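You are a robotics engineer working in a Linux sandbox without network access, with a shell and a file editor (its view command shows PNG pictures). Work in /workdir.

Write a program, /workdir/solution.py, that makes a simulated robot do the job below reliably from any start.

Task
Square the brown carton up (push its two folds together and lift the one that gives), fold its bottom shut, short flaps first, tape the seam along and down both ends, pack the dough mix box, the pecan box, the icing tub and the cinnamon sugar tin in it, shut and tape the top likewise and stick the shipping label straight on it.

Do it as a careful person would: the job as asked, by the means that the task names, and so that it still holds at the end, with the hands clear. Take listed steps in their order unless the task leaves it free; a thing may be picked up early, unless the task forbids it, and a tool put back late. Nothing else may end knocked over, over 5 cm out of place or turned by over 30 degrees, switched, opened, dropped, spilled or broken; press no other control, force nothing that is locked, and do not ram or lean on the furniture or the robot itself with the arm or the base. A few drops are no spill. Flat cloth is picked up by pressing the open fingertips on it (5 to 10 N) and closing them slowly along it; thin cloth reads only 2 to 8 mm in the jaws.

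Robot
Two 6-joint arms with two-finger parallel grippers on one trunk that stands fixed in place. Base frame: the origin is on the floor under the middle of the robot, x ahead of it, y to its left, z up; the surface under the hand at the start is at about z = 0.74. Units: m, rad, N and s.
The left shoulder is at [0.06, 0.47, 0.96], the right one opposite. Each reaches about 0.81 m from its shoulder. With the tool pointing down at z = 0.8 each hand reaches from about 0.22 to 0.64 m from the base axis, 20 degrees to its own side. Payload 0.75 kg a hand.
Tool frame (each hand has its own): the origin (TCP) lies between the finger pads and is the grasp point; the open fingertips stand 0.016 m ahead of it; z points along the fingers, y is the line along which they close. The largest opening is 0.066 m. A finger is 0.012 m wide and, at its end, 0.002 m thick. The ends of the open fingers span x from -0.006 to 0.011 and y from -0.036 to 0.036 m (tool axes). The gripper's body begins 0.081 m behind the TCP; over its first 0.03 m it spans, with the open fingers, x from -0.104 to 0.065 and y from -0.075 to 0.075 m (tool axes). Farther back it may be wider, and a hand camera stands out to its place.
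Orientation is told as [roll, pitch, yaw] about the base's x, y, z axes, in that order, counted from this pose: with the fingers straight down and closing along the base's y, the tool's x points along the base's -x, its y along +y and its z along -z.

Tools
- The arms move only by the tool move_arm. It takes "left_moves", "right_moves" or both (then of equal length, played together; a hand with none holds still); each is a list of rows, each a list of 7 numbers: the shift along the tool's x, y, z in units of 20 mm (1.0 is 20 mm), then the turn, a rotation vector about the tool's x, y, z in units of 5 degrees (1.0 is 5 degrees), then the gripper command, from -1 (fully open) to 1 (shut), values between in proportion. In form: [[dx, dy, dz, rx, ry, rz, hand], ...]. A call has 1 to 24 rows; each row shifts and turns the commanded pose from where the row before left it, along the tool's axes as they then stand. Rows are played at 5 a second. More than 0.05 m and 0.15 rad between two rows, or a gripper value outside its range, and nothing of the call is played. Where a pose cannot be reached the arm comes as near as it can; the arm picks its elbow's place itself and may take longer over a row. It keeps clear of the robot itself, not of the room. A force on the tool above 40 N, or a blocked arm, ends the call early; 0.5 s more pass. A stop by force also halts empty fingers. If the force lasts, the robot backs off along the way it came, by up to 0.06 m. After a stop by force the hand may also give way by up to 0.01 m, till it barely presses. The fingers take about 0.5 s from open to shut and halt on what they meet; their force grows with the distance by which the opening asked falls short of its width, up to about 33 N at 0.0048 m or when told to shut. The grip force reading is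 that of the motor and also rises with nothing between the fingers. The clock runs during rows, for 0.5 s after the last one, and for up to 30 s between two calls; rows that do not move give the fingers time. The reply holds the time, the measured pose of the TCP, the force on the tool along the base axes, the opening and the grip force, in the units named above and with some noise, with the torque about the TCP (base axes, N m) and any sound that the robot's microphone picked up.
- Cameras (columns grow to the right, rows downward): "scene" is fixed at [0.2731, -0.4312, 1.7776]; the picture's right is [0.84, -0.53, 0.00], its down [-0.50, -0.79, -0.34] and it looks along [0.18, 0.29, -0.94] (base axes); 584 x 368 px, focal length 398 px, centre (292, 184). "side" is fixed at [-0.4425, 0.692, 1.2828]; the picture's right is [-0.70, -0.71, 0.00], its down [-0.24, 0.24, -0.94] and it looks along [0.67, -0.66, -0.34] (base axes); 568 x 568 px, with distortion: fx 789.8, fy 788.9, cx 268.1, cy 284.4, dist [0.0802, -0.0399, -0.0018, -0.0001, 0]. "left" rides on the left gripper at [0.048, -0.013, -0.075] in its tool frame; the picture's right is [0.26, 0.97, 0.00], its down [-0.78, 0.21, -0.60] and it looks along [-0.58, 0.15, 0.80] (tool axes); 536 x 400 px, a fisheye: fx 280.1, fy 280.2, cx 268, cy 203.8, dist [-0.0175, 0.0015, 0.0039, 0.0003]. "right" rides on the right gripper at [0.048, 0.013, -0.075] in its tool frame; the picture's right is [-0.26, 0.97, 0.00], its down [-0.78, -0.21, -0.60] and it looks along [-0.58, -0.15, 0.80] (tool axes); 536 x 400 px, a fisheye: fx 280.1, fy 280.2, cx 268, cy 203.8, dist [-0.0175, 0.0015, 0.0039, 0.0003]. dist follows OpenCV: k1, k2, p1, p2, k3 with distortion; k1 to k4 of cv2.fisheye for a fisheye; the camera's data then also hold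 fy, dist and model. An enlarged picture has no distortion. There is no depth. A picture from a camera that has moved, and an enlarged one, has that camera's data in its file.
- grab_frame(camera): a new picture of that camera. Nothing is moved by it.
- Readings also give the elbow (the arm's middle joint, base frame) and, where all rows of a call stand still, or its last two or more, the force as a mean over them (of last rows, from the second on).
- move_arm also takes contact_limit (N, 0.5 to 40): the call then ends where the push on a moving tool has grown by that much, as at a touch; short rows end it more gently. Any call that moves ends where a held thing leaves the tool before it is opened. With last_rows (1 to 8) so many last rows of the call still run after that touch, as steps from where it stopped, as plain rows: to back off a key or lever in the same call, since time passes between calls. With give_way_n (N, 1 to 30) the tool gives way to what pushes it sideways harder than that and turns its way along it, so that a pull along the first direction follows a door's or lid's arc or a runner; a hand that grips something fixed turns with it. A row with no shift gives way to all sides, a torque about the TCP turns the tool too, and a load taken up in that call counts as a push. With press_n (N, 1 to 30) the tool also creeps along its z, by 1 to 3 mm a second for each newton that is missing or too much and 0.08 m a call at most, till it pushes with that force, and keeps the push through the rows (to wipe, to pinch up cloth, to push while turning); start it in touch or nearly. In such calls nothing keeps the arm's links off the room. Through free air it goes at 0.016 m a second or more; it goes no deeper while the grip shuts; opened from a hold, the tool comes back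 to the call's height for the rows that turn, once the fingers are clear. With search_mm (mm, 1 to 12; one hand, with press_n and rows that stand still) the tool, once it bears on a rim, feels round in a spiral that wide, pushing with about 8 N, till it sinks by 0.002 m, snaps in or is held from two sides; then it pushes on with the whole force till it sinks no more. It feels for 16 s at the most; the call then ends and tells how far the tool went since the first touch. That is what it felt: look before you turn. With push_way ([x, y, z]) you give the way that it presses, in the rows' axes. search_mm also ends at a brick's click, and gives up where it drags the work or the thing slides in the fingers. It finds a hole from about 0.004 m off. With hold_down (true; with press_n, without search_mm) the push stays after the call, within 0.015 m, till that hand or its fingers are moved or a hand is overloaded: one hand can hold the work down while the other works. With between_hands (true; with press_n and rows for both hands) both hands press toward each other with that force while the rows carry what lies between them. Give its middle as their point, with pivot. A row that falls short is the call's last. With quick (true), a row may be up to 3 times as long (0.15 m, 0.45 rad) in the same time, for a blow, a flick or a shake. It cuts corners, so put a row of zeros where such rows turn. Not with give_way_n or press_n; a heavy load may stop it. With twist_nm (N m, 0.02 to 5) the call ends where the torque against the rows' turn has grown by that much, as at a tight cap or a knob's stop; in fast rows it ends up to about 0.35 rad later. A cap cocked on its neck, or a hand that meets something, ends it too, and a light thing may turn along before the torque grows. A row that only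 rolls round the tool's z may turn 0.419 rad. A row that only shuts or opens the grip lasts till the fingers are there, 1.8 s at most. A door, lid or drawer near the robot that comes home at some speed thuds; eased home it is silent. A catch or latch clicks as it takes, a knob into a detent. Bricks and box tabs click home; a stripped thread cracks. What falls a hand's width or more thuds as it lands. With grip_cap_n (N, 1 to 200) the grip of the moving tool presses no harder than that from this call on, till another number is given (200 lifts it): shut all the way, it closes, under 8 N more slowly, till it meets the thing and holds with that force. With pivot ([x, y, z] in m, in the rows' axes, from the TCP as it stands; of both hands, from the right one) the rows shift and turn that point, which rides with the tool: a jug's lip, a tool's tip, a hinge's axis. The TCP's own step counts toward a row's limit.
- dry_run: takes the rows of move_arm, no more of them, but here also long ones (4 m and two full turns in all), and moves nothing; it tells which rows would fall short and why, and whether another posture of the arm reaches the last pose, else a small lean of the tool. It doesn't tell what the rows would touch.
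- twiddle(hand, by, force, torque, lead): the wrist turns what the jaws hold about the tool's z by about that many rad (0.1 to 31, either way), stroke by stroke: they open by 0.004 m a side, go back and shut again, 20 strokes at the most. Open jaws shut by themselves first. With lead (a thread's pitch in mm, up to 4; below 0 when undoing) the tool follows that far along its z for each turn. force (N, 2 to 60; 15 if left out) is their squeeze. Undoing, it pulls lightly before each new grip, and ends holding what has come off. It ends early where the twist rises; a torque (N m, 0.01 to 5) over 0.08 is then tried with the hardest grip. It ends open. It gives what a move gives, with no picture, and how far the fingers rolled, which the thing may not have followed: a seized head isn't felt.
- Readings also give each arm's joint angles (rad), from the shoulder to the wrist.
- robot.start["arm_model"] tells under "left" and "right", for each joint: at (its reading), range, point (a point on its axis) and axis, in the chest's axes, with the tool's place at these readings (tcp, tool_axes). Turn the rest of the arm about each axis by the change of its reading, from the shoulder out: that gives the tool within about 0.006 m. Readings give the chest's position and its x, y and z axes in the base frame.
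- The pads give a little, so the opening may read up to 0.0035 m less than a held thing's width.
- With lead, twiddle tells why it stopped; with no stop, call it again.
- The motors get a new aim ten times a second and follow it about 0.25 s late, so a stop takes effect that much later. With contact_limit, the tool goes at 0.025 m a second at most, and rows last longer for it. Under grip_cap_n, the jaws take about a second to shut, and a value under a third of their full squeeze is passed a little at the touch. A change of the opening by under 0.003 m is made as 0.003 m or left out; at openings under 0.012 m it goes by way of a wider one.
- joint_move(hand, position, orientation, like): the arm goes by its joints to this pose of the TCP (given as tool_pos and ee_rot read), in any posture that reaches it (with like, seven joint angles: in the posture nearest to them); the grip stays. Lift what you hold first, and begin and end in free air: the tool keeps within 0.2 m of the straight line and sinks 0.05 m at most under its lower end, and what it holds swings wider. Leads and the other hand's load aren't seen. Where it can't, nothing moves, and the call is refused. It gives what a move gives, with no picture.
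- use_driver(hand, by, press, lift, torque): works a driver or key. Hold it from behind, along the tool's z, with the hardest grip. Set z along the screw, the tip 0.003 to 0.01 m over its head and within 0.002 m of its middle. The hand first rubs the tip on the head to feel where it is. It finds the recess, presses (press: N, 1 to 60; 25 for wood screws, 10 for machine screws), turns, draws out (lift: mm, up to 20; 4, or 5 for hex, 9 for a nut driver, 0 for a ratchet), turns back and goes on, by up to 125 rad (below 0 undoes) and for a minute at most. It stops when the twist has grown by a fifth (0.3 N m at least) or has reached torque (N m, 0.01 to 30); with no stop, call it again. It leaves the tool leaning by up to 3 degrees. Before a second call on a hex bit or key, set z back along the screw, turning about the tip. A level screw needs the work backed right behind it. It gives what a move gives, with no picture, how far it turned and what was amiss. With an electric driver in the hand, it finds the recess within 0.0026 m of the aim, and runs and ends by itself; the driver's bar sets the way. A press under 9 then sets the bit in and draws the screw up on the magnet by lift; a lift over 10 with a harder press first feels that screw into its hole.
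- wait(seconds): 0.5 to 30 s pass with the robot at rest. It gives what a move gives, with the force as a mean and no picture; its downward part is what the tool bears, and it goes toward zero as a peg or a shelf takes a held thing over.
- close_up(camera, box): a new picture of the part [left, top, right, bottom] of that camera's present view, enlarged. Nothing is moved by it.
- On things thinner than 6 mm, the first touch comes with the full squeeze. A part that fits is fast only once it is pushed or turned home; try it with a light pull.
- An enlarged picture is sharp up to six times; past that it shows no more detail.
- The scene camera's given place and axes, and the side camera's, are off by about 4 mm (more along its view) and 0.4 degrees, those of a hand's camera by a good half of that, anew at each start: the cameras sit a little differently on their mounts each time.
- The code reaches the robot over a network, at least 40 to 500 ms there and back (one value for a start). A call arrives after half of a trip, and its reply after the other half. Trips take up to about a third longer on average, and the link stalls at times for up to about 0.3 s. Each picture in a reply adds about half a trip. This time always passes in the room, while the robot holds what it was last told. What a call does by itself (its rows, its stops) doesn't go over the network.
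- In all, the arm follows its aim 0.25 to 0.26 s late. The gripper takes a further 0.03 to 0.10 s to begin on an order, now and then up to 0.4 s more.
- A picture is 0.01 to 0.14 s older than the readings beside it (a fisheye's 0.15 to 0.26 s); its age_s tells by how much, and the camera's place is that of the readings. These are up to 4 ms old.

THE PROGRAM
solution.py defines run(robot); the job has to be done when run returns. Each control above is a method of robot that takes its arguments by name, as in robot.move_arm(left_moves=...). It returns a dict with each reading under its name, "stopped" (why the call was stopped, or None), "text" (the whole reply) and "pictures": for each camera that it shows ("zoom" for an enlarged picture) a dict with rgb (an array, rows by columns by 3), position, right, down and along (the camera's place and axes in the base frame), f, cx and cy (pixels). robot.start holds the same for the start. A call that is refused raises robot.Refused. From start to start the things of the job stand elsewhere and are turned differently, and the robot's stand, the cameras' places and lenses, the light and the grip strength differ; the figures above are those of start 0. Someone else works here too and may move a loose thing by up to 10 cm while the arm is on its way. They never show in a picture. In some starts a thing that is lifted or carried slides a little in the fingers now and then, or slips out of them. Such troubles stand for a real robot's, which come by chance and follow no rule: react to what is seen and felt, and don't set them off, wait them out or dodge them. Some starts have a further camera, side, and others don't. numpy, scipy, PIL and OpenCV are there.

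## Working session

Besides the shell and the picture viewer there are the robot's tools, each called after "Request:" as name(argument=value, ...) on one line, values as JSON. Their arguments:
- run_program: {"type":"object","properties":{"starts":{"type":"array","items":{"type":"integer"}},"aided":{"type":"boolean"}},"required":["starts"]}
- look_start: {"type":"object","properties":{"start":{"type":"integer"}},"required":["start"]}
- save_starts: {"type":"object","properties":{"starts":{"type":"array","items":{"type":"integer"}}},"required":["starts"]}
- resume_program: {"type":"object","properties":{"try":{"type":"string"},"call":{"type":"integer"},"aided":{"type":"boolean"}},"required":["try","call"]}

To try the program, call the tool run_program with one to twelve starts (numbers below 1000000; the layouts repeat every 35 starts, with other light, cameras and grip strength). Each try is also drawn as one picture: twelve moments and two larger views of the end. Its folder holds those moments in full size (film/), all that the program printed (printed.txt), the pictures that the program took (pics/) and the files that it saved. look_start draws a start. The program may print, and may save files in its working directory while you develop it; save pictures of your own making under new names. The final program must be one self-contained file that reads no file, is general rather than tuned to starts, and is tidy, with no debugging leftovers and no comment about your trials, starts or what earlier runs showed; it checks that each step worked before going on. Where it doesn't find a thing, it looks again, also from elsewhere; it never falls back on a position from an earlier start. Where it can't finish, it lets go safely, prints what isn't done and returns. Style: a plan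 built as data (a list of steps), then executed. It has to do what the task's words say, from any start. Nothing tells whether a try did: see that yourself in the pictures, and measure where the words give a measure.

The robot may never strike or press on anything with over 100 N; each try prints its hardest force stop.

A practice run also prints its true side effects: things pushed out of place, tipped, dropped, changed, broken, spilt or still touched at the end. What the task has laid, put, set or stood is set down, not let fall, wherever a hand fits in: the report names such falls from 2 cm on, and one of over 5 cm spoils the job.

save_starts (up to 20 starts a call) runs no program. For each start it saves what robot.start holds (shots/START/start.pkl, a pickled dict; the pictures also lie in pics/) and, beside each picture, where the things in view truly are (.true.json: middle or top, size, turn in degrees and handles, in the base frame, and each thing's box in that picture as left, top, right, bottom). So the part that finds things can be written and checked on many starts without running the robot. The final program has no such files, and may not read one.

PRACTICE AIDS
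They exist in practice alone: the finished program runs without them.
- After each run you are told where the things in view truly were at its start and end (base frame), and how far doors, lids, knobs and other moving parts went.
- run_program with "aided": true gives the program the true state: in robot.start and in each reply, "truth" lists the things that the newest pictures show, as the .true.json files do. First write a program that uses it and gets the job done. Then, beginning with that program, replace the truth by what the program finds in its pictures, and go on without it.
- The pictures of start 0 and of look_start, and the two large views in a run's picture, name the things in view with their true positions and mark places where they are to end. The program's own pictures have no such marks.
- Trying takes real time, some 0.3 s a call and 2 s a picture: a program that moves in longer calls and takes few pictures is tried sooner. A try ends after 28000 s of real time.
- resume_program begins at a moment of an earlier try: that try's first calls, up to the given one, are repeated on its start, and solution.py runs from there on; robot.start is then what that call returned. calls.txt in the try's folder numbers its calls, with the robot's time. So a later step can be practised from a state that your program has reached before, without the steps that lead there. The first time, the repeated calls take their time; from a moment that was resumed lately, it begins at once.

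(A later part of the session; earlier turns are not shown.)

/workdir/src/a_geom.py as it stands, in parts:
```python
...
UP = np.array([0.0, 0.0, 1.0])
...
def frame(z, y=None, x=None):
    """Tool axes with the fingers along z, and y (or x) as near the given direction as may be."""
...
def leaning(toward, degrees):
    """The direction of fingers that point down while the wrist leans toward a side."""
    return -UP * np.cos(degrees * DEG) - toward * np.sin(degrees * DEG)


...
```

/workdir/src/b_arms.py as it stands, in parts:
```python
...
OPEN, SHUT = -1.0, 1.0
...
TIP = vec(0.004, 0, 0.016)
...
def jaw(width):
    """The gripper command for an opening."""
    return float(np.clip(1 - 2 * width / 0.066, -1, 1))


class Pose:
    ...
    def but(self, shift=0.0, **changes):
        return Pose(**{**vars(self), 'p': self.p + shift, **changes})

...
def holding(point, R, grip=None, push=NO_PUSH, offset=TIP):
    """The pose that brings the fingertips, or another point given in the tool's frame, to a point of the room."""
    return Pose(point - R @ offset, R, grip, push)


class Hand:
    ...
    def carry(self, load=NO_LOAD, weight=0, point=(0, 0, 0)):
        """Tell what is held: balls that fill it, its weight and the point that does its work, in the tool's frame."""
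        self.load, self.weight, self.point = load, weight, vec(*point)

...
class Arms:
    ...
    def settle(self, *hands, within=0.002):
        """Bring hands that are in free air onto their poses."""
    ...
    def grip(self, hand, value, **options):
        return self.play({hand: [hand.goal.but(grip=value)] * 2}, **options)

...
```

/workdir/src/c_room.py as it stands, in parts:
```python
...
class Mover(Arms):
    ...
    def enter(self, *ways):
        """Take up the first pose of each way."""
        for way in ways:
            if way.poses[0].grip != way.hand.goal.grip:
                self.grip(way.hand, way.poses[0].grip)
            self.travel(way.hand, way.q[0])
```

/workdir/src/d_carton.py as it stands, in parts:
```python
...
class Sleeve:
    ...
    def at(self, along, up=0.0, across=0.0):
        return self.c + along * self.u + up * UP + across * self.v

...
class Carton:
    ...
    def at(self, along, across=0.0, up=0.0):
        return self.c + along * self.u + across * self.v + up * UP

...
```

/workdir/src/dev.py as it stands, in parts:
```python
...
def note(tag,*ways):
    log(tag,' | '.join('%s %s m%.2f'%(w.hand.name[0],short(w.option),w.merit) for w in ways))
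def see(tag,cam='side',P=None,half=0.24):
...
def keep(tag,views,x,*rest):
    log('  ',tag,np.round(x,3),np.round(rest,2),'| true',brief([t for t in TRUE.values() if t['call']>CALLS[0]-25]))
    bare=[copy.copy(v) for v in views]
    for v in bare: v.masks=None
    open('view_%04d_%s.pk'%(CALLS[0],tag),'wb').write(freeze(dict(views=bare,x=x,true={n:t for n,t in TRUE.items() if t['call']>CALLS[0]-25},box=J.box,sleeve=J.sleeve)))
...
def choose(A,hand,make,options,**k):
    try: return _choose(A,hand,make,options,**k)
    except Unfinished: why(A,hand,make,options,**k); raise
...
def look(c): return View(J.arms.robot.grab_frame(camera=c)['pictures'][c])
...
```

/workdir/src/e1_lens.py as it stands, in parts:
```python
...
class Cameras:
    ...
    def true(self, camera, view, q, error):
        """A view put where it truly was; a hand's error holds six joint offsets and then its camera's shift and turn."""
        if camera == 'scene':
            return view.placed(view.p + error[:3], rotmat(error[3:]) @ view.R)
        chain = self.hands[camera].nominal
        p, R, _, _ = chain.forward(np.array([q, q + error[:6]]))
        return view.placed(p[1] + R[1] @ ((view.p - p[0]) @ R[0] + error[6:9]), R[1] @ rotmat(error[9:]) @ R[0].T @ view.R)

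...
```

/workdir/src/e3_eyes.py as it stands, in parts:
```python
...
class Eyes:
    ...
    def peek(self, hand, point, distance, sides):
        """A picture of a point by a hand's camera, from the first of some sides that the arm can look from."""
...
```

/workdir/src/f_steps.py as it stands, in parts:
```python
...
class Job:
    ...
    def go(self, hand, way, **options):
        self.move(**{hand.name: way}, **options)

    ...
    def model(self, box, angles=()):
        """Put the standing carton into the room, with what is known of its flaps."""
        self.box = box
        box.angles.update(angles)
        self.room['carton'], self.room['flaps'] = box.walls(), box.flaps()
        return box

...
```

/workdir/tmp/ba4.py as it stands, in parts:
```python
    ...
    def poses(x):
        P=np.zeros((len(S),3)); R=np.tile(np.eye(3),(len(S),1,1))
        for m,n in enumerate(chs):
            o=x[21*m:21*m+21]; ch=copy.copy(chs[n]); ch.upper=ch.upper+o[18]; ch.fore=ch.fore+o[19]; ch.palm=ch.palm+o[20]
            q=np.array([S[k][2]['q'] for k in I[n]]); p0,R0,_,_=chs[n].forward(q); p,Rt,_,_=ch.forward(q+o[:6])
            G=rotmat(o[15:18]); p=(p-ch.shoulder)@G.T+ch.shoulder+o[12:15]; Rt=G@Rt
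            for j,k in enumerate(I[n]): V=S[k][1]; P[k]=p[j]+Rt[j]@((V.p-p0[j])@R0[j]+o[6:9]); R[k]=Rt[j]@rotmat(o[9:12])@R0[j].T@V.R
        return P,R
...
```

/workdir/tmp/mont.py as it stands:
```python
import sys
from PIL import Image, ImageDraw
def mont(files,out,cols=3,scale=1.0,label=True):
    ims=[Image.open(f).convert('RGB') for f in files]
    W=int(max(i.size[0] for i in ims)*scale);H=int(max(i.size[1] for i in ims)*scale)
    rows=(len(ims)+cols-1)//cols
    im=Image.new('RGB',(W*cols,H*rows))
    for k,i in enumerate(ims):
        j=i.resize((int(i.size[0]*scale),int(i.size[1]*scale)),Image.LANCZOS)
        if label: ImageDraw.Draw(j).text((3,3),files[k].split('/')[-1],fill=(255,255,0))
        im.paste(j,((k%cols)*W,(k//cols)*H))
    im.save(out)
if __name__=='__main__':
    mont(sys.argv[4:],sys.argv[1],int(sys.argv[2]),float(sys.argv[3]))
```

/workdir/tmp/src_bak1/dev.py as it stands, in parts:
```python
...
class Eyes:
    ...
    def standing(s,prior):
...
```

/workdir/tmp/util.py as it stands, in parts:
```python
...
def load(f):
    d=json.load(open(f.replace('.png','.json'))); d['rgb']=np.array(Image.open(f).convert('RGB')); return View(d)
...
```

```bash
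cd /workdir; cat src/e2_fit.py src/e3_eyes.py; grep -n "^def \|^class \|    def " src/a_geom.py src/e1_lens.py | cut -c1-140
```

```text
HUES = {'card': (-72, -42, 0.18, 0.56), 'orange': (-68, -32, 0.56, 3), 'yellow': (-110, -70, 0.45, 3),
        'red': (-32, 15, 0.35, 3), 'green': (-168, -122, 0.22, 3), 'blue': (132, 168, 0.38, 3)}
CROP, PITCH = 256, 0.005


class Palette:
    """Sorts the pixels of one camera by colour, measured against the grey of the table."""

    def __init__(self, views):
        rgb = np.concatenate([view.rgb[::3, ::3].reshape(-1, 3) for view in views])
        rgb = rgb[(rgb[:, 1] > np.median(rgb[:, 1])) & (rgb.max(1) < 250)]
        self.grey = np.zeros(2)
        for near in (0.2, 0.12, 0.06):
            tint = self.tint(rgb)
            neutral = np.linalg.norm(tint, axis=-1) < near
            self.grey += np.median(tint[neutral], axis=0)
        self.level = np.median(rgb[neutral, 1])
        brightest = np.max([view.rgb.max(-1) for view in views], axis=0)
        self.blind = cv2.dilate((brightest < 0.6 * self.level).astype(np.uint8), np.ones((9, 9))) > 0

    def tint(self, rgb):
        logs = np.log(rgb + 8.0)
        return logs[..., ::2] - logs[..., 1:2] - self.grey

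    def sort(self, rgb):
        rgb = cv2.GaussianBlur(rgb.astype(np.float32), (0, 0), 0.7)
        tint, light = self.tint(rgb), rgb.max(-1) / self.level
        hue, depth = np.arctan2(tint[..., 1], tint[..., 0]) / DEG, np.linalg.norm(tint, axis=-1)
        masks = {name: (hue > first) & (hue < last) & (depth > low) & (depth < high) & (light > 0.17)
                 for name, (first, last, low, high) in HUES.items()}
        plain = ~np.any(list(masks.values()), axis=0)
        masks.update(card=masks['card'] & (light > 0.42), pale=plain & (light > 0.68), black=plain & (light < 0.5),
                     plain=plain, glare=rgb.max(-1) > 232)
        return masks


def evidence(view, colours):
    """For each pixel: 1 where it has one of the colours, -1 where bare ground shows, 0 where something may be in front."""
    masks, glossy = view.masks, not {'card', 'black'} & set(colours)
    wanted = np.any([masks[name] for name in colours], axis=0)
    bare = (masks['pale'] | masks['plain'] & view.fish) & ~masks['glare'] if glossy else masks['pale']
    return wanted.astype(np.float32) - (bare & ~wanted)


class Crop:
    """The evidence of one picture round a point, as a pinhole camera that is aimed there would see it."""

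    def __init__(self, view, values, point, radius):
        self.p, self.R = view.p, frame(point - view.p, x=view.R[:, 0])
        self.f = CROP / 2 * np.linalg.norm(point - view.p) / radius
        xy = (np.stack(np.meshgrid(*[np.arange(CROP)] * 2), -1) - CROP / 2) / self.f
        uv = view.project(self.p + np.dstack([xy, np.ones((CROP, CROP))]) @ self.R.T).astype(np.float32)
        self.values = cv2.remap(values, uv, None, cv2.INTER_LINEAR)
        self.ground = view.on_level(uv, TABLE)

    def cover(self, parts, signs=()):
        """The pixels that convex parts cover, each with the sign of the last part there (1 unless given)."""
        mask = np.zeros((CROP, CROP), np.float32)
        seen = (np.concatenate(parts) - self.p) @ self.R
        uv = (16 * (seen[:, :2] / np.maximum(seen[:, 2:], 0.02) * self.f + CROP / 2)).astype(np.int32)
        first = 0
        for part, sign in itertools.zip_longest(parts, signs, fillvalue=1):
            cv2.fillConvexPoly(mask, cv2.convexHull(uv[first:first + len(part)]), sign, shift=4)
            first += len(part)
        return mask


def fit(crops, shape, guesses, steps, signs=(), pull=0):
    """The numbers for which a shape covers the most evidence, and three shares that tell how well it does.

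    These are what the best picture bears out, what all of them gainsay, and the evidence that the shape leaves out.
    A pull keeps numbers that the pictures don't tell at the first guess.
    """
    def merit(x):
        parts = shape(*x)
        return sum(np.vdot(crop.cover(parts, signs), crop.values) for crop in crops) - np.sum(pull * np.abs(x - guesses[0]))

    def climb(x, scales):
        best = merit(x)
        for scale in scales:
            for _ in range(12):
                before = best
                for step in scale * np.vstack([np.diag(steps), -np.diag(steps)]):
                    tried = merit(x + step)
                    if tried > best:
                        x, best = x + step, tried
                if best == before:
                    break
        return x

    x = climb(max((climb(vec(*guess), (1, 0.5, 0.25)) for guess in guesses), key=merit), (0.12, 0.06, 0.03))
    covers = [crop.cover(shape(*x), signs) for crop in crops]
    covered = [(crop.values * cover)[cover != 0] for crop, cover in zip(crops, covers)]
    every = np.concatenate(covered)
    return (x, max((part > 0.5).sum() / max(1, len(part)) for part in covered), (every < -0.5).sum() / max(1, np.abs(every).sum()),
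            1 - (every > 0.5).sum() / max(1, sum((crop.values > 0.5).sum() for crop in crops)))


def votes(views, colours, z, region):
    """A grid of places on a level, within x and y limits, and how much the pictures speak for some colours there."""
    grid = np.stack(np.meshgrid(*(np.arange(*limits, PITCH) for limits in region), z), -1)[:, :, 0]
    return grid, sum(cv2.remap(evidence(view, colours), view.project(grid).astype(np.float32), None, cv2.INTER_LINEAR).clip(-0.3)
                     for view in views)


def spot(views, colours, z, radius, hole, region):
    """The place on a level where the pictures show the most of some colours, in a ring or a disc."""
    grid, counts = votes(views, colours, z, [(low - radius, high + radius) for low, high in region])
    n = int(radius / PITCH)
    r = PITCH * np.hypot(*np.mgrid[-n:n + 1, -n:n + 1])
    score = cv2.filter2D(counts, -1, np.where(r < hole, -3.0, r < radius))[n:-n, n:-n]
    return grid[n:-n, n:-n].reshape(-1, 3)[cv2.GaussianBlur(score, (0, 0), 1 + n / 4).argmax()]


def laid(blocks, z):
    """The shape of a rigid thing on a level: its parts for a place and a heading."""
    parts = [block.corners() for block in blocks]

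    def shape(x, y, facing):
        R = np.array([heading(facing), heading(facing + 90), UP])
        return [part @ R + (x, y, z) for part in parts]
    return shape


BOARD, DECK = TABLE + 0.005, 0.833
LENS, GAZE = vec(0.048, 0, -0.075), vec(-0.27, 0, 0.96)
SURVEY_SPOTS = (0.43, -0.3), (0.43, 0.12), (0.75, -0.1)


class Thing:
    """A rigid thing: its size, where it may be, the blocks that fill it, and the colours and blocks that it is known by."""

    def __init__(self, name, size, colours, grounds, blocks=None, shown=None, signs=(), headings=(-30, 0, 30)):
        self.name, self.size, self.colours, self.grounds = name, vec(*size), colours, grounds
        self.signs, self.headings = signs, headings
        self.round = size[0] == size[1]
        self.blocks = blocks or [Block(size[2] / 2 * UP, size, drum=self.round)]
        self.shown = shown or self.blocks


class Good(Thing):
    """A thing to be packed, with its weight, its waiting place on the robot's deck and its berth in the carton."""

    def __init__(self, name, size, colour, weight, waiting, berth, shown=None):
        grounds = (BOARD, ((0.2, 0.6), (-0.1, 0.48))), (DECK, ((-0.12, 0.17), (-0.2, 0.2)))
        super().__init__(name, size, (colour,), grounds, shown=shown, headings=(0,) if size[0] == size[1] else (-60, 0, 60))
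        self.weight, self.waiting, self.berth = weight, vec(*waiting, DECK), berth


GOODS = (Good('dough mix box', (0.11, 0.052, 0.068), 'yellow', 2, (0.09, -0.06), (-0.045, -0.037)),
         Good('pecan box', (0.09, 0.046, 0.052), 'green', 1, (-0.04, 0.06), (0.05, 0.04)),
         Good('icing tub', (0.054, 0.054, 0.058), 'blue', 1, (0.09, 0.06), (0.058, -0.037),
              [Block(0.054 * UP, (0.055, 0.055, 0.008), drum=True)]),
         Good('cinnamon sugar tin', (0.046, 0.046, 0.07), 'red', 1, (-0.04, -0.06), (-0.055, 0.04)))
FLAT = Thing('carton', (0.281, 0.41, 0.012), ('card',), [(TABLE, ((0.25, 0.65), (-0.5, 0.05)))],
             [Block(0.006 * UP, (0.281, 0.402, 0.011)), Block(0.006 * UP, (WALL, 0.411, 0.011))])
FEEDER = Thing('label feeder', (0.118, 0.12, 0.075), ('black',), [(TABLE, ((0.42, 0.75), (-0.12, 0.35)))],
               [Block(0.0375 * UP, (0.118, 0.12, 0.075)), Block((-0.026, 0, 0.075), (0.114, 0.076, 0))], signs=(1, -1))
GUN_BLOCKS = [Block((0.0365, 0.008, 0.029), (0.11, 0.11, 0.05), drum=True), Block((-0.087, -0.017, 0.029), (0.132, 0.02, 0.034)),
              Block((0.125, -0.04, 0.029), (0.07, 0.05, 0.058))]
GUN = Thing('tape gun', (0.31, 0.13, 0.058), ('orange', 'red'), [(TABLE, ((0.3, 0.7), (-0.85, -0.3)))], GUN_BLOCKS, GUN_BLOCKS[:2])


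def around(point, radius):
    return [(value - radius, value + radius) for value in point[:2]]


def locate(thing, views, level, region):
    """The foot and the heading of a thing on a level within x and y limits, or None where the pictures don't show it."""
    rough = spot(views, thing.colours, level + 0.8 * thing.size[2], 0.58 * thing.size[:2].min(), 0.032 * (-1 in thing.signs), region)
    reach = np.linalg.norm(thing.size)
    crops = [Crop(view, evidence(view, thing.colours), rough, 0.8 * reach) for view in views]
    steps = 0.08 * reach, 0.08 * reach, 10 * (not thing.round)
    x, seen, gainsaid, _ = fit(crops, laid(thing.shown, level), [(*rough[:2], a) for a in thing.headings], steps, thing.signs)
    if seen < 0.6 or gainsaid > 0.25: log('  ', thing.name, x, '%.2f %.2f' % (seen, gainsaid))
    return (vec(*x[:2], level), x[2]) if seen > 0.3 and gainsaid < 0.42 else None


class Eyes:
    """Finds the things of the job, and keeps the arms' picture of the room up to date."""

    def __init__(self, arms):
        self.arms, self.room, self.cameras = arms, arms.room, Cameras(arms)
        self.places, self.edge = {}, None

    def park(self, *hands):
        for hand in hands:
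            self.arms.travel(hand, PARK)

    def survey(self):
        """Look at the table from several postures, learn how far hands and cameras are from their readings, and take stock."""
        arms, cameras = self.arms, self.cameras
        self.room['unknown'] = [Block((0.45, 0, 0.79), (0.7, 1.6, 0.12)), Block((0.8, 0, 0.95), (0.36, 1.6, 0.6))]
        self.park(*arms.hands)
        shots = [cameras.shoot('scene', vec(x, y, TABLE), 0.2) for x, y in SURVEY_SPOTS]
        for hand in arms.hands:
            for q in SURVEY:
                arms.travel(hand, q)
                shots.append(cameras.shoot(hand.name))
            self.park(hand)
        shots.append(cameras.shoot('right'))
        self.shots = shots
        if not cameras.calibrate(shots):
            raise Unfinished('the pictures do not agree with each other')
        views = [cameras.develop(shot) for shot in shots]
        grid, pale = votes(views, ('pale', 'card'), TABLE, ((0.15, 0.45), (-0.6, 0.4)))
        self.edge = grid[0, 3 + np.argmax(pale.mean(0)[6:] - pale.mean(0)[:-6]), 0]
        self.furnish()
        for thing in (FLAT, GUN, FEEDER, *GOODS):
            self.find(thing, arms.right if thing in (FLAT, GUN) else arms.left, *thing.grounds, views=views)
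        del self.room['unknown']

    def furnish(self):
        """Put the table into the room, and keep the arms from its far part, where the leaflet stands."""
        self.room['table'] = [Block((self.edge + 0.5, 0, TABLE - 0.1), (1.02, 3, 0.2))]
        self.room['leaflet'] = [Block((self.edge + 0.62, 0, 0.85), (0.4, 1.6, 0.9), turn(vec(0, 1, 0), 20))]

    def peek(self, hand, point, distance, sides):
        """A picture of a point by a hand's camera, from the first of some sides that the arm can look from."""
        def path(side, lean, more):
            R = frame(leaning(heading(side), lean), x=heading(side))
            return [holding(point, R, OPEN, offset=LENS + (distance + more) * GAZE)]

        self.arms.enter(self.arms.choose(hand, path, choices(sides, (35, 50, 20, 65), (0, 0.05, -0.05)), gap=0.04))
        return self.cameras.look(hand.name)

    def find(self, thing, hand, *grounds, views=None):
        """Locate a thing on the first of some grounds that shows it; where none does, a hand looks from elsewhere."""
        for side in (None, 180, 180 - 50 * hand.side, 180 + 50 * hand.side):
            for level, region in grounds:
                middle, radius = vec(*np.mean(region, axis=1), level), np.ptp(region, axis=1).max() / 2 + thing.size.max() / 2
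                try:
                    near = self.cameras.look(hand.name) if side is None and not views else side and self.peek(
                        hand, middle, 0.32, (side, side + 25, side - 25, 90 * hand.side))
                except Unfinished:
                    continue
                found = locate(thing, [near, self.cameras.look('scene', middle, radius)] if near else views, level, region)
                if found:
                    return self.note(thing, *found)
        raise Unfinished('the %s is not to be seen' % thing.name)

    def note(self, thing, foot, facing):
        self.places[thing.name] = foot, facing
        self.room[thing.name] = [block.moved(foot, facing) for block in thing.blocks]
        return foot, facing

    def again(self, thing, hand):
        """Locate a thing where it was last seen, or else anywhere that it may have got to."""
        foot = self.places[thing.name][0]
        return self.find(thing, hand, (foot[2], around(foot, 0.12)), *thing.grounds)

    def watch(self, point, radius, free):
        """Pictures of a point from above and by both hands; those that are free look from their own sides."""
        self.park(*free)
        views = [self.cameras.look('scene', point, radius)]
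        for hand in self.arms.hands:
            if hand in free and not hand.weight:
                views.append(self.peek(hand, point, 0.46, hand.side * vec(130, 115, 145)))
            elif np.linalg.norm(hand.p + hand.R @ LENS - point) > 0.24 and not hand.weight:
                views.append(self.cameras.look(hand.name))
        crops = [Crop(view, evidence(view, ('card', 'orange')), point, 1.1 * radius) for view in views]
        for crop in crops:
            crop.values[(crop.ground[..., 1] > 0.2) & (crop.values > 0)] = 0
        return crops, views

    def lying(self, prior, free):
        """The lying carton, seen anew."""
        crops, views = self.watch(prior.at(-0.04, 0.05), 0.33, free)

        def sleeve(x, y, facing, angle):
            return Sleeve((x, y), facing, np.clip(angle, 1, 140), prior.beyond)

        guesses = [(*prior.at(along)[:2], prior.facing, angle) for along in (0, -0.06, 0.06) for angle in (90, 45, 5)]
        x, seen, gainsaid, missed = fit(crops, lambda *x: [wall.corners() for wall in sleeve(*x).walls()], guesses, (0.02, 0.02, 8, 10))
        keep('lying', views, x, seen, gainsaid, missed)
        if free and (seen < 0.4 or gainsaid > 0.12 or missed > 0.36):
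            raise Unfinished('the lying carton is not to be seen')
        self.room['carton'] = sleeve(*x).walls()
        return sleeve(*x)

    def standing(self, prior, free):
        """The standing carton, seen anew."""
        crops, views = self.watch(prior.c - 0.03 * UP, 0.28, free)

        def carton(x, y, facing, *angles):
            return Carton((x, y, prior.c[2]), facing, np.clip(angles, -90, 95))

        def shape(shear, *numbers):
            box = carton(*numbers)
            skew = np.eye(3) + np.tan(shear * DEG) * np.outer(box.v, box.u)
            return [(block.corners() - box.c) @ skew + box.c for block in box.walls() + box.flaps()]

        angles = list(prior.angles.values())
        guesses = [(0, *prior.c[:2], prior.facing + turned, *angles) for turned in (0, -20, 20)] + [(0, *prior.c[:2], prior.facing, 30, 30, 30, 30)]
        x, seen, gainsaid, missed = fit(crops, shape, guesses, (4, 0.02, 0.02, 8, 16, 16, 16, 16),
                                        pull=vec(8, 0, 0, 0, 8, 8, 8, 8))
        keep('standing', views, x, seen, gainsaid, missed)
        if free and (seen < 0.4 or gainsaid > 0.12 or missed > 0.36):
            raise Unfinished('the standing carton is not to be seen')
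        return carton(*x[1:])
src/a_geom.py:15:def vec(*a):
src/a_geom.py:19:def unit(v):
src/a_geom.py:24:def turn(axis, degrees):
src/a_geom.py:28:def rotvec(R):
src/a_geom.py:32:def rotmat(v):
src/a_geom.py:36:def frame(z, y=None, x=None):
src/a_geom.py:48:def heading(degrees):
src/a_geom.py:52:def bearing(v):
src/a_geom.py:56:def leaning(toward, degrees):
src/a_geom.py:61:def choices(*axes):
src/a_geom.py:67:class Chain:
src/a_geom.py:70:    def __init__(self, model, chest):
src/a_geom.py:84:    def shifted(self, offset):
src/a_geom.py:90:    def forward(self, q):
src/a_geom.py:94:        def link(pitch):
src/a_geom.py:103:    def inverse(self, p, R, flipped=False):
src/a_geom.py:120:    def torques(self, q, force, point):
src/a_geom.py:126:    def nearest(self, p, R, near):
src/a_geom.py:131:class View:
src/a_geom.py:134:    def __init__(self, pic):
src/a_geom.py:144:    def placed(self, p, R):
src/a_geom.py:149:    def bend(self, a):
src/a_geom.py:153:    def project(self, P):
src/a_geom.py:164:    def ray(self, uv):
src/a_geom.py:178:    def on_level(self, uv, z):
src/e1_lens.py:10:def landmarks(view):
src/e1_lens.py:30:def alike(a, b):
src/e1_lens.py:39:class Cameras:
src/e1_lens.py:42:    def __init__(self, arms):
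src/e1_lens.py:48:    def true(self, camera, view, q, error):
src/e1_lens.py:56:    def shoot(self, camera, point=None, radius=None):
src/e1_lens.py:69:    def develop(self, shot):
src/e1_lens.py:79:    def look(self, camera, point=None, radius=None):
src/e1_lens.py:82:    def calibrate(self, shots):
src/e1_lens.py:96:        def errors(x):
src/e1_lens.py:99:        def misses(x):
```

```bash
cd /workdir; cat tmp/b.sh tmp/off.py tmp/multi.sh; python3 - <<'E'
import json,glob
d=json.load(open(glob.glob('shots/13/pics/*scene.true.json')[0]))
for t in (d if isinstance(d,list) else d.get('things',d)):
    if 'label' in t['name'] : print(t)
E
```

```text
#!/bin/bash
# b.sh FIRST LAST [RUN] ['statements']  builds solution.py: plan steps FIRST..LAST, from RUN's checkpoint
cd /workdir
python3 - "$@" <<'P'
import os,sys,base64,glob,zlib,pickletools
first,last=int(sys.argv[1]),int(sys.argv[2]); run=sys.argv[3] if len(sys.argv)>3 else ''; extra=sys.argv[4] if len(sys.argv)>4 else 'pass'; st=None
if run:
    d=glob.glob('runs/%s*'%run)[0]; b=open(d+'/state_%02d.pk'%first,'rb').read(); st=base64.b64encode(b).decode()
    print('resume',d,'call',next(a for op,a,_ in pickletools.genops(zlib.decompress(b)) if op.name.startswith('BININT')))
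open('src/z_try.py','w').write('def run(robot):\n    J=begin(robot,%r)\n    %s\n    steps(%d,%d)\n    %s\n'%(st,os.environ.get('PRE','pass'),first,last,extra))
P
cat src/[a-d]_*.py src/e*.py src/f*.py src/dev.py src/g_*.py src/z_try.py > solution.py; python3 -m py_compile solution.py
# offline kinematic run over layouts:  [S='[..]'] [V=1] python3 tmp/off.py 'statements'   (J has the layout's inventory)
import sys,pickle,os,time
os.chdir('/workdir/tmp'); open('log.txt','w').close()
exec(open('../solution.py').read())
VERB=int(os.environ.get('V',0)); OUT=[]
def log(*a):
    if VERB: print(*a)
    elif a and str(a[0]).startswith('   ') and os.environ.get('WHY'): OUT.append('\n'+' '.join(map(str,a)))
def see(*a,**k): pass
tell=see
if os.environ.get("GOAL"): log=lambda *a: OUT.append(" ".join(map(str,a))) if "goal" in str(a[0]) else None
def note(tag,*ways): OUT.append(tag+' '+','.join('%s%.1f'%(short(w.option),w.merit) for w in ways))
APART=[9,'']
def put(h,pose,q):
    h.goal,h.goal_q,h.p,h.R,h.q=pose,q,pose.p,pose.R,q; h.width=max(0,(1-pose.grip)*0.033)
def play(A,paths,**o):
    for k in range(len(next(iter(paths.values())))):
        for h,P in paths.items():
            q,room=h.chain.nearest(P[k].p,P[k].R,h.q)
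            if room<0.02 or abs(q[4])<0.12 or np.abs(q-h.q).max()>0.7: OUT.append('!%s room%.2f q%s'%(h.name[0],room,np.round(q/DEG).astype(int)))
            put(h,P[k],q)
        (a,ra),(b,rb)=(balls(h,h.q,h.width) for h in A.hands)
        d=(np.linalg.norm(a[:,None]-b,axis=-1)-ra[:,None]-rb).min()
        if d<APART[0]: APART[:]=d,' '.join('%s:%d'%(f.name,f.lineno) for f in traceback.extract_stack()[2:5])
def jump(A,h,q):
    p,R,_,_=h.chain.forward(q); put(h,Pose(p,R,h.goal.grip),q); return True
def feel(A,h,w,m,*a,**k):
    A.go(h,h.goal.but(w*m*0.42)); return m*0.42
Arms.play=play; Arms.jump=jump; Arms.take=lambda A,r:None; Arms.wait=lambda *a:None; Arms.feel=feel
class Rb:
    start=pickle.load(open('../shots/24/start.pkl','rb'))
    def wait(**k): pass
Cameras.look=lambda *a,**k:None
def watch(E,point,radius,free):
    E.park(*free)
    for h in free: E.peek(h,point,0.46,h.side*vec(130,115,145))
Eyes.watch=watch; Job.check_grip=lambda *a:None
def lying(E,prior,free): E.watch(prior.at(-0.04,0.05),0.3,free); E.room['carton']=prior.walls(); return copy.copy(prior)
def standing(E,prior,free): E.watch(prior.c-0.03*UP,0.3,free); return prior
def find(E,thing,*a,**k): return E.note(thing,*E.places[thing.name])
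Eyes.lying=lying; Eyes.standing=standing; Eyes.find=find
def squared():
    J.unfold(); J.sleeve.angle=92; J.park(*J.arms.hands); J.room['carton']=J.sleeve.walls(); OUT.clear(); APART[:]=9,''
def stood(h=0.937,a=(0,0,0,0),d=(0,0,0)): J.model(Carton(vec(*J.place,h)+(*d[:2],0),FACING+d[2],a))
INV=pickle.load(open('inv.pkl','rb'))
for s in eval(os.environ.get('S','range(35)')):
    OUT.clear(); APART[:]=9,''; t=time.time(); J=Job(Rb); E=J.eyes; E.places=dict(INV[s]); E.edge=max(E.places.pop('edge'),E.places['carton'][0][0]-0.21)
    E.places.setdefault('tape gun',None); E.places['tape gun']=E.places['tape gun'] or (vec(0.5,-0.7,TABLE),0)
    E.furnish(); J.park(*J.arms.hands)
    for th in (FLAT,GUN,FEEDER,*GOODS): E.find(th)
    foot,facing=E.places['carton']; J.sleeve=Sleeve(foot+0.085*heading(facing+90),facing,2); J.place=max(0.39,J.sleeve.c[0]-0.08),-0.175
    if not os.environ.get('GOODS'):
        for g in GOODS: E.note(g,g.waiting,60)
    try: exec(sys.argv[1])
    except Unfinished as e: OUT.append('UNF '+str(e))
    print(s,' '.join(OUT)[:int(os.environ.get('W',300))],'|%.0f %s %.0fs'%(APART[0]*1000,APART[1],time.time()-t))
#!/bin/bash
# multi.sh RUN [from-step] : logs of all starts of a run, from a step on (mishaps of earlier steps are kept)
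cd /workdir; date +%T
for d in runs/$1_*; do echo "#### $d"; awk -v f=${2:-0} '/^== /{on=($2>=f)} on||/UNF|GAVE|failed/' $d/log.txt | sed 's/  */ /g; s/\[ /[/g' | cut -c1-${W:-170} | grep -v "${X:-^$}" | tail -${N:-60}; grep -A12 Traceback $d/printed.txt | tail -5; done
{'name': 'shipping label', 'centre': [0.599, 0.118, 0.815], 'size': [0.076, 0.114, 0.0], 'yaw': -87.0, 'tilt': 0, 'foot_top_z': [0.814, 0.816], 'box': [284, 86, 333, 125]}
{'name': 'label feeder', 'centre': [0.625, 0.119, 0.777], 'size': [0.12, 0.118, 0.075], 'yaw': -87.0, 'tilt': 0, 'foot_top_z': [0.74, 0.815], 'box': [288, 77, 345, 138]}
```

```bash
cd /workdir; d=runs/110_start13; tail -14 $d/calls.txt | cut -c1-200; python3 tmp/mont.py tmp/a.png 2 1.0 $d/pics/1091_zoom.png $d/pics/1093_zoom.png
```

```text
1014 1479.7 s move_arm
1015 1481.5 s move_arm
1016 1482.5 s move_arm
1017 1482.7 s close_up
1018 1484.6 s move_arm
1019 1484.8 s close_up
1020 1486.2 s move_arm
1021 1486.5 s close_up
1022 1488.1 s move_arm
1023 1488.3 s close_up
1024 1490.6 s move_arm
1025 1490.8 s close_up
1026 1493.5 s move_arm
1027 1493.7 s close_up
```

View /workdir/tmp/a.png

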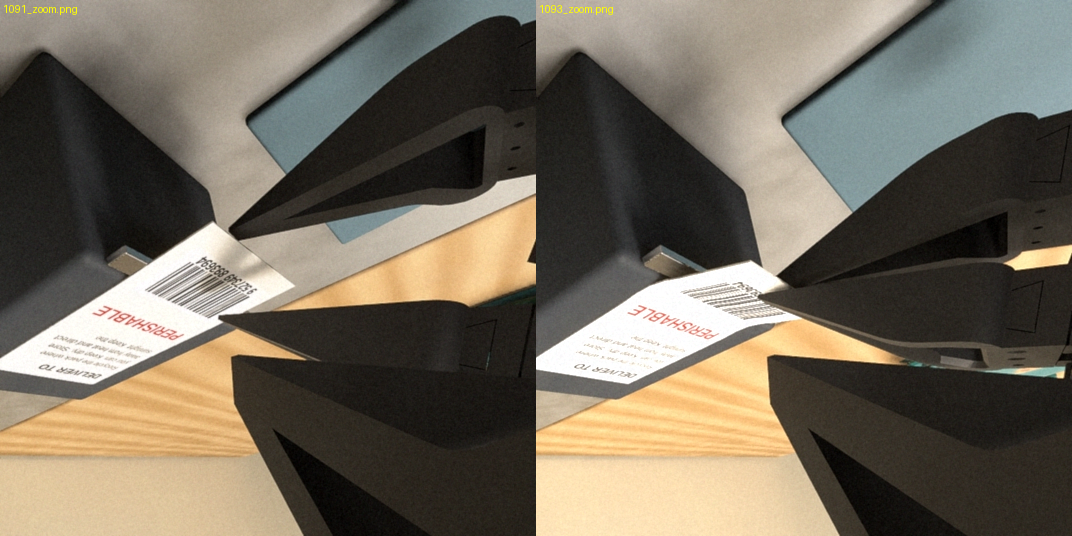

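```bash
cd /workdir; cat src/e1_lens.py | sed -n 39,82p; sed -n 33,66p src/a_geom.py; cat >> src/dev.py <<'E'
def lab2(pitch=25):
    A=J.arms; h=J.left; r=J.right; h.goal.grip=SHUT; h.carry(np.array([(0.004,0,z,0.04) for z in (0.05,0.09)]))
    B=J.model(J.eyes.standing(J.box,[r])); u=B.u
    def lay(p,side):
        R=frame(leaning(u,90-p),y=side*UP)
        return [holding(B.at(0.047+a,-0.041,z),R,SHUT) for a,z in ((-0.02,0.13),(-0.02,0.085),(-0.02,0.06),(-0.008,0.04),(-0.002,0.025),(0,0.012))]
    side=1 if h.R[2,1]>0 else -1
    way=A.choose(h,lay,[(0,pitch,side)],touch=('carton','flaps'),gap=0.005); note('lay',way)
    J.go(h,h.goal.but(0.08*UP)); A.enter(way); J.go(h,way.poses[1]); A.settle(h)
    P=B.at(0,-0.041,0.04)
    def s(tag):
        see(tag,'scene',P=P,half=0.16); A.robot.grab_frame(camera='right')
    views=[J.eyes.cameras.look('scene',P,0.16),J.eyes.peek(r,P,0.25,(-70,-90,-50)),J.eyes.cameras.look('left')]
    keep('label',views,np.r_[h.p+h.R@TIP,h.R.ravel()]); J.eyes.peek(r,P,0.25,(-130,-110,-150))
    for k in (2,3,4,5):
        J.go(h,way.poses[k],step=0.005); s('down%d'%k)
    A.grip(h,jaw(0.012)); s('open')
    for d in (0.01,0.015,0.03):
        J.go(h,h.goal.but(d*u),step=0.004); s('back')
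    J.go(h,h.goal.but(0.06*UP)); s('up')
E
PRE='resync(robot,1027)' tmp/b.sh 23 22 109 'lab2()'
```

```text
class Cameras:
    """Pictures with the true places of their cameras."""

    def __init__(self, arms):
        self.arms, self.robot = arms, arms.robot
        self.hands = {hand.name: hand for hand in arms.hands}
        self.errors = {'scene': np.zeros(6), 'left': np.zeros(12), 'right': np.zeros(12)}
        self.scene, self.palettes = View(self.robot.start['pictures']['scene']), {}

    def true(self, camera, view, q, error):
        """A view put where it truly was; a hand's error holds six joint offsets and then its camera's shift and turn."""
        if camera == 'scene':
            return view.placed(view.p + error[:3], rotmat(error[3:]) @ view.R)
        chain = self.hands[camera].nominal
        p, R, _, _ = chain.forward(np.array([q, q + error[:6]]))
        return view.placed(p[1] + R[1] @ ((view.p - p[0]) @ R[0] + error[6:9]), R[1] @ rotmat(error[9:]) @ R[0].T @ view.R)

    def shoot(self, camera, point=None, radius=None):
        """A picture as it is told, with the posture that it was taken in; the scene's can be enlarged round a point."""
        if camera != 'scene':
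            self.arms.wait(0.5)
            return camera, View(self.robot.grab_frame(camera=camera)['pictures'][camera]), self.hands[camera].q
        if point is None:
            return camera, View(self.robot.grab_frame(camera=camera)['pictures'][camera]), None
        size = vec(*self.scene.rgb.shape[1::-1])
        half = np.minimum(radius * self.scene.f / np.linalg.norm(point - self.scene.p), size / 2)
        middle = np.clip(self.scene.project(point), half, size - half)
        box = [float(v) for v in (*(middle - half), *(middle + half))]
        return camera, View(self.robot.close_up(camera=camera, box=box)['pictures']['zoom']), None

    def develop(self, shot):
        """A picture with its true place and its pixels sorted by colour; those of the arms count as unknown."""
        camera = shot[0]
        view = self.true(*shot, self.errors[camera])
        view.masks = self.palettes[camera].sort(view.rgb)
        if camera != 'scene':
            for name in ('black', 'plain'):
                view.masks[name] &= ~self.palettes[camera].blind
        return view

    def look(self, camera, point=None, radius=None):
        return self.develop(self.shoot(camera, point, radius))

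    def calibrate(self, shots):
    return Rotation.from_rotvec(v).as_matrix()


def frame(z, y=None, x=None):
    """Tool axes with the fingers along z, and y (or x) as near the given direction as may be."""
    z = unit(z)
    if y is not None:
        y = unit(y - z * np.dot(y, z))
        x = np.cross(y, z)
    else:
        x = unit(x - z * np.dot(x, z))
        y = np.cross(z, x)
    return np.column_stack([x, y, z])


def heading(degrees):
    return vec(np.cos(degrees * DEG), np.sin(degrees * DEG), 0)


def bearing(v):
    return np.arctan2(v[1], v[0]) / DEG


def leaning(toward, degrees):
    """The direction of fingers that point down while the wrist leans toward a side."""
    return -UP * np.cos(degrees * DEG) - toward * np.sin(degrees * DEG)


def choices(*axes):
    """All combinations of values, each led by its cost; an axis lists its values in the order of preference."""
    return [(0.06 * sum(picks), *(axis[k] for axis, k in zip(axes, picks)))
            for picks in itertools.product(*(range(len(axis)) for axis in axes))]


resume runs/109_start13 call 995
```

Request:
resume_program(try="110_start13", call=1027, aided=true)

```text
start 13: the program ran to its end; ended at 1541 s after 52 calls; force stops 0; side effects: none; picture: runs/111_start13/film.png
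truly, at the start (base frame, m): brown carton middle [0.442, -0.15, 0.742], turned -77.0 degrees; dough mix box middle [0.39, 0.265, 0.779], turned 5.0 degrees; brown carton inside top [0.394, -0.161, 0.828], turned -77.0 degrees; pecan box middle [0.489, 0.177, 0.771], turned 5.0 degrees; icing tub middle [0.369, 0.174, 0.774], turned 2.0 degrees; cinnamon sugar tin middle [0.505, 0.27, 0.78], turned 2.0 degrees; shipping label middle [0.599, 0.118, 0.815], turned -87.0 degrees; packing board middle [0.435, 0.221, 0.742], turned 2.0 degrees; brown carton left bottom flap middle [0.342, -0.138, 0.749], turned to 0.0 degrees (shut 90.0, open 0.0); brown carton front bottom flap middle [0.346, -0.173, 0.742], turned to 0.0 degrees (shut 90.0, open 0.0); brown carton left wall middle [0.434, -0.116, 0.749], turned to 2.0 degrees (shut 90.0, open 0.0); label feeder middle [0.625, 0.119, 0.777], turned -87.0 degrees; brown carton back bottom flap middle [0.385, -0.338, 0.752], turned to 0.0 degrees (shut 90.0, open 0.0); brown carton left top flap middle [0.526, -0.094, 0.749], turned to 0.0 degrees (shut 90.0, open 0.0); brown carton front top flap middle [0.538, -0.127, 0.742], turned to 0.0 degrees (shut 90.0, open 0.0); brown carton back wall middle [0.481, -0.315, 0.752], turned to 178.0 degrees (shut 90.0, open 0.0)
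truly, at the end (base frame, m): brown carton middle [0.445, -0.115, 0.797], turned -46.0 degrees; shipping label middle [0.35, -0.195, 0.855], turned -133.0 degrees; brown carton left top flap middle [0.326, -0.118, 0.849], turned to 89.9 degrees (shut 90.0, open 0.0); brown carton back top flap middle [0.348, -0.202, 0.853], turned to 90.0 degrees (shut 90.0, open 0.0); brown carton left wall middle [0.296, -0.086, 0.797], turned to 91.5 degrees (shut 90.0, open 0.0); brown carton front top flap middle [0.414, -0.145, 0.853], turned to 90.2 degrees (shut 90.0, open 0.0); brown carton back wall middle [0.317, -0.232, 0.797], turned to 88.5 degrees (shut 90.0, open 0.0); brown carton right top flap middle [0.437, -0.229, 0.849], turned to 89.9 degrees (shut 90.0, open 0.0); brown carton back bottom flap middle [0.348, -0.202, 0.742], turned to 90.0 degrees (shut 90.0, open 0.0); brown carton right wall middle [0.466, -0.261, 0.797], turned to 91.5 degrees (shut 90.0, open 0.0); packing board middle [0.435, 0.221, 0.742], turned 2.0 degrees; red tape gun middle [0.521, -0.526, 0.769], turned 27.0 degrees
truly, parts that move: brown carton left bottom flap turns from 90 (shut) to 0 (open) degrees: 0 at the start, 0 to 0 on the way, 0 at the end; brown carton front bottom flap turns from 90 (shut) to 0 (open) degrees: 0 at the start, 0 to 90 on the way, 90 at the end; brown carton left wall turns from 90 (shut) to 0 (open) degrees: 2 at the start, 2 to 91.5 on the way, 91.5 at the end; brown carton back bottom flap turns from 90 (shut) to 0 (open) degrees: 0 at the start, 0 to 90 on the way, 90 at the end; brown carton left top flap turns from 90 (shut) to 0 (open) degrees: 0 at the start, 0 to 90 on the way, 89.9 at the end; brown carton front top flap turns from 90 (shut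) to 0 (open) degrees: 0 at the start, 0 to 90.3 on the way, 90.2 at the end; brown carton back wall turns from 90 (shut) to 0 (open) degrees: 178 at the start, 88.5 to 178 on the way, 88.5 at the end; brown carton right wall turns from 90 (shut) to 0 (open) degrees: 91.5 at the start, 91.5 to 91.5 on the way, 91.5 at the end
```

```bash
cd /workdir; W=200 tmp/multi.sh 111 0 | grep -v "^  *standing" | cut -c1-200; d=runs/111_start13; python3 tmp/mont.py tmp/a.png 4 0.62 $(ls $d/pics/*_right.png | tail -9) $(ls $d/pics/*_zoom.png | tail -10 | sed -n '1p;5p;10p')
```

```text
21:19:50
#### runs/111_start13
```

View /workdir/tmp/a.png

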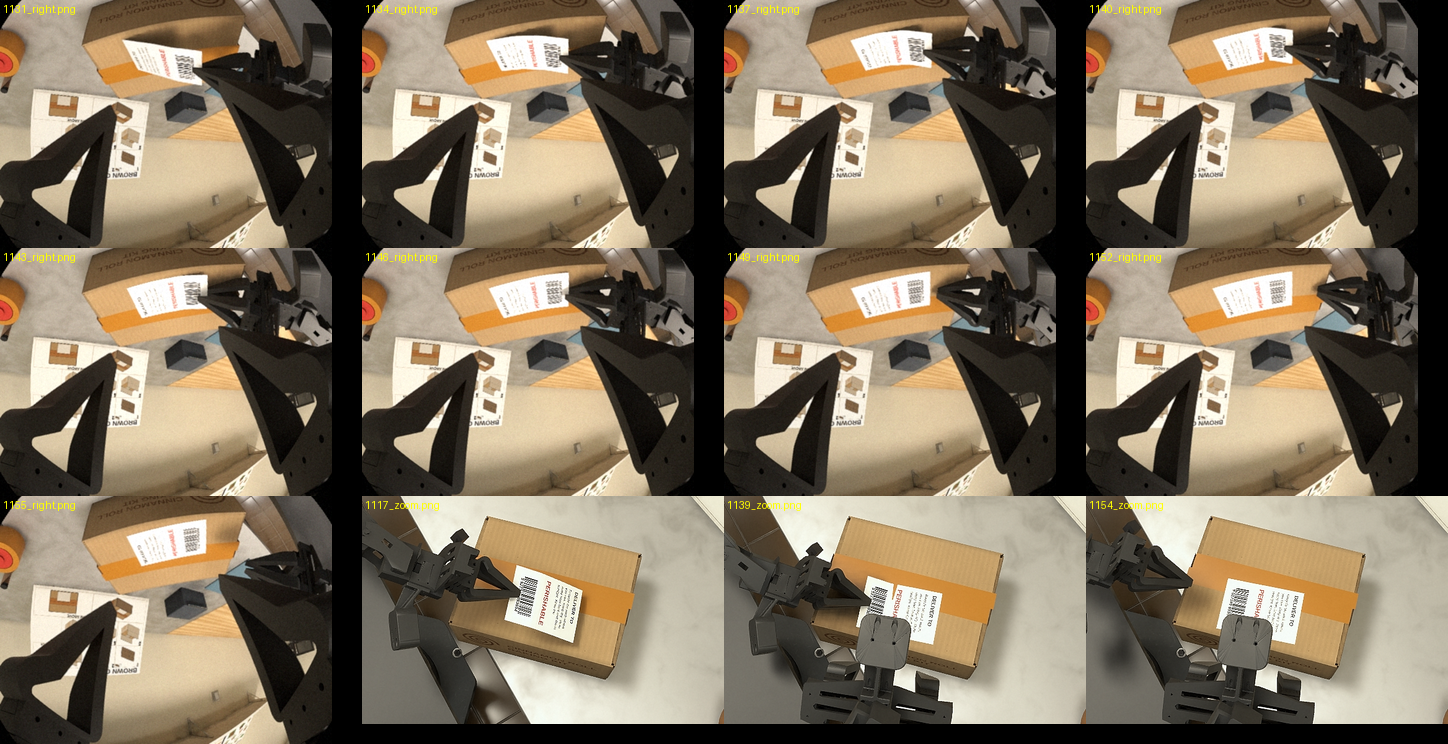

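```bash
cd /workdir; d=runs/111_start13; sed 's/  */ /g; s/\[ /[/g' $d/log.txt | cut -c1-190;  python3 tmp/mont.py tmp/a.png 3 0.85 $(ls $d/pics/*_zoom.png | tail -9 | head -6)
```

```text
 standing [-2.48 0.385 -0.168 45.28 90. 90. 90. 90. ] [0.92 0.03 0.17] | true BOX445,-115,797/y-46/t90 FEED625,119/y-87 Fb90 Ft90 Kb90 Kt90 LAB549,119,878/y-88/t35 lt90 lw92 rt90
lay l (25,1) m1.98
 label [0.335 -0.179 0.932 0.709 0.3 0.638 0.706 -0.307 -0.639 0.004 0.903 -0.43 ] [] | true BOX445,-115,797/y-46/t90 FEED625,119/y-87 Fb90 Ft90 Kb90 Kt90 LAB356,-205,904/y-133/t40 dou-53,-4
down2 #1054 |l e[-2 -1 -2] F[0 0 4] w0.0 |r e[0 -2 0] F[7 2 1] w65.7 BOX445,-115,797/y-46/t90 FEED625,119/y-87 Ft90 Kb90 Kt90 LAB358,-208,885/y-133/t34 lt90 lw92 rt90
down3 #1057 |l e[0 1 -5] F[2 -8 -2] w0.0 |r e[-1 -2 0] F[5 3 1] w65.7 LAB355,-200,873/y-133/t19
down4 #1060 |l e[0 1 -1] F[1 -2 3] w0.0 |r e[-1 -2 0] F[5 1 1] w65.7 LAB352,-197,868/y-133/t11
down5 #1063 |l e[1 1 2] F[1 -1 6] w0.0 |r e[-1 -2 0] F[5 2 1] w65.7 LAB352,-196,863/y-133/t1
open #1066 |r e[-1 -2 0] F[4 1 1] w65.7 LAB351,-195,860/y-133/t2
back #1069 |l e[2 1 -1] F[5 -15 -6] w12.0 |r e[-1 -2 0] F[3 1 0] w65.7 LAB350,-195,857/y-133/t1
back #1072 |l e[2 1 0] F[3 -14 -6] w12.0 |r e[-1 -2 -1] F[3 1 1] w65.7 LAB350,-195,855/y-133/t0
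back #1075 |l e[1 1 0] F[3 -13 -7] w12.0 |r e[-1 -2 0] F[3 1 0] w65.7 
up #1078 |l e[-1 0 -2] F[-1 -2 -7] w12.0 |r e[-1 -2 0] F[2 1 0] w65.7 
```

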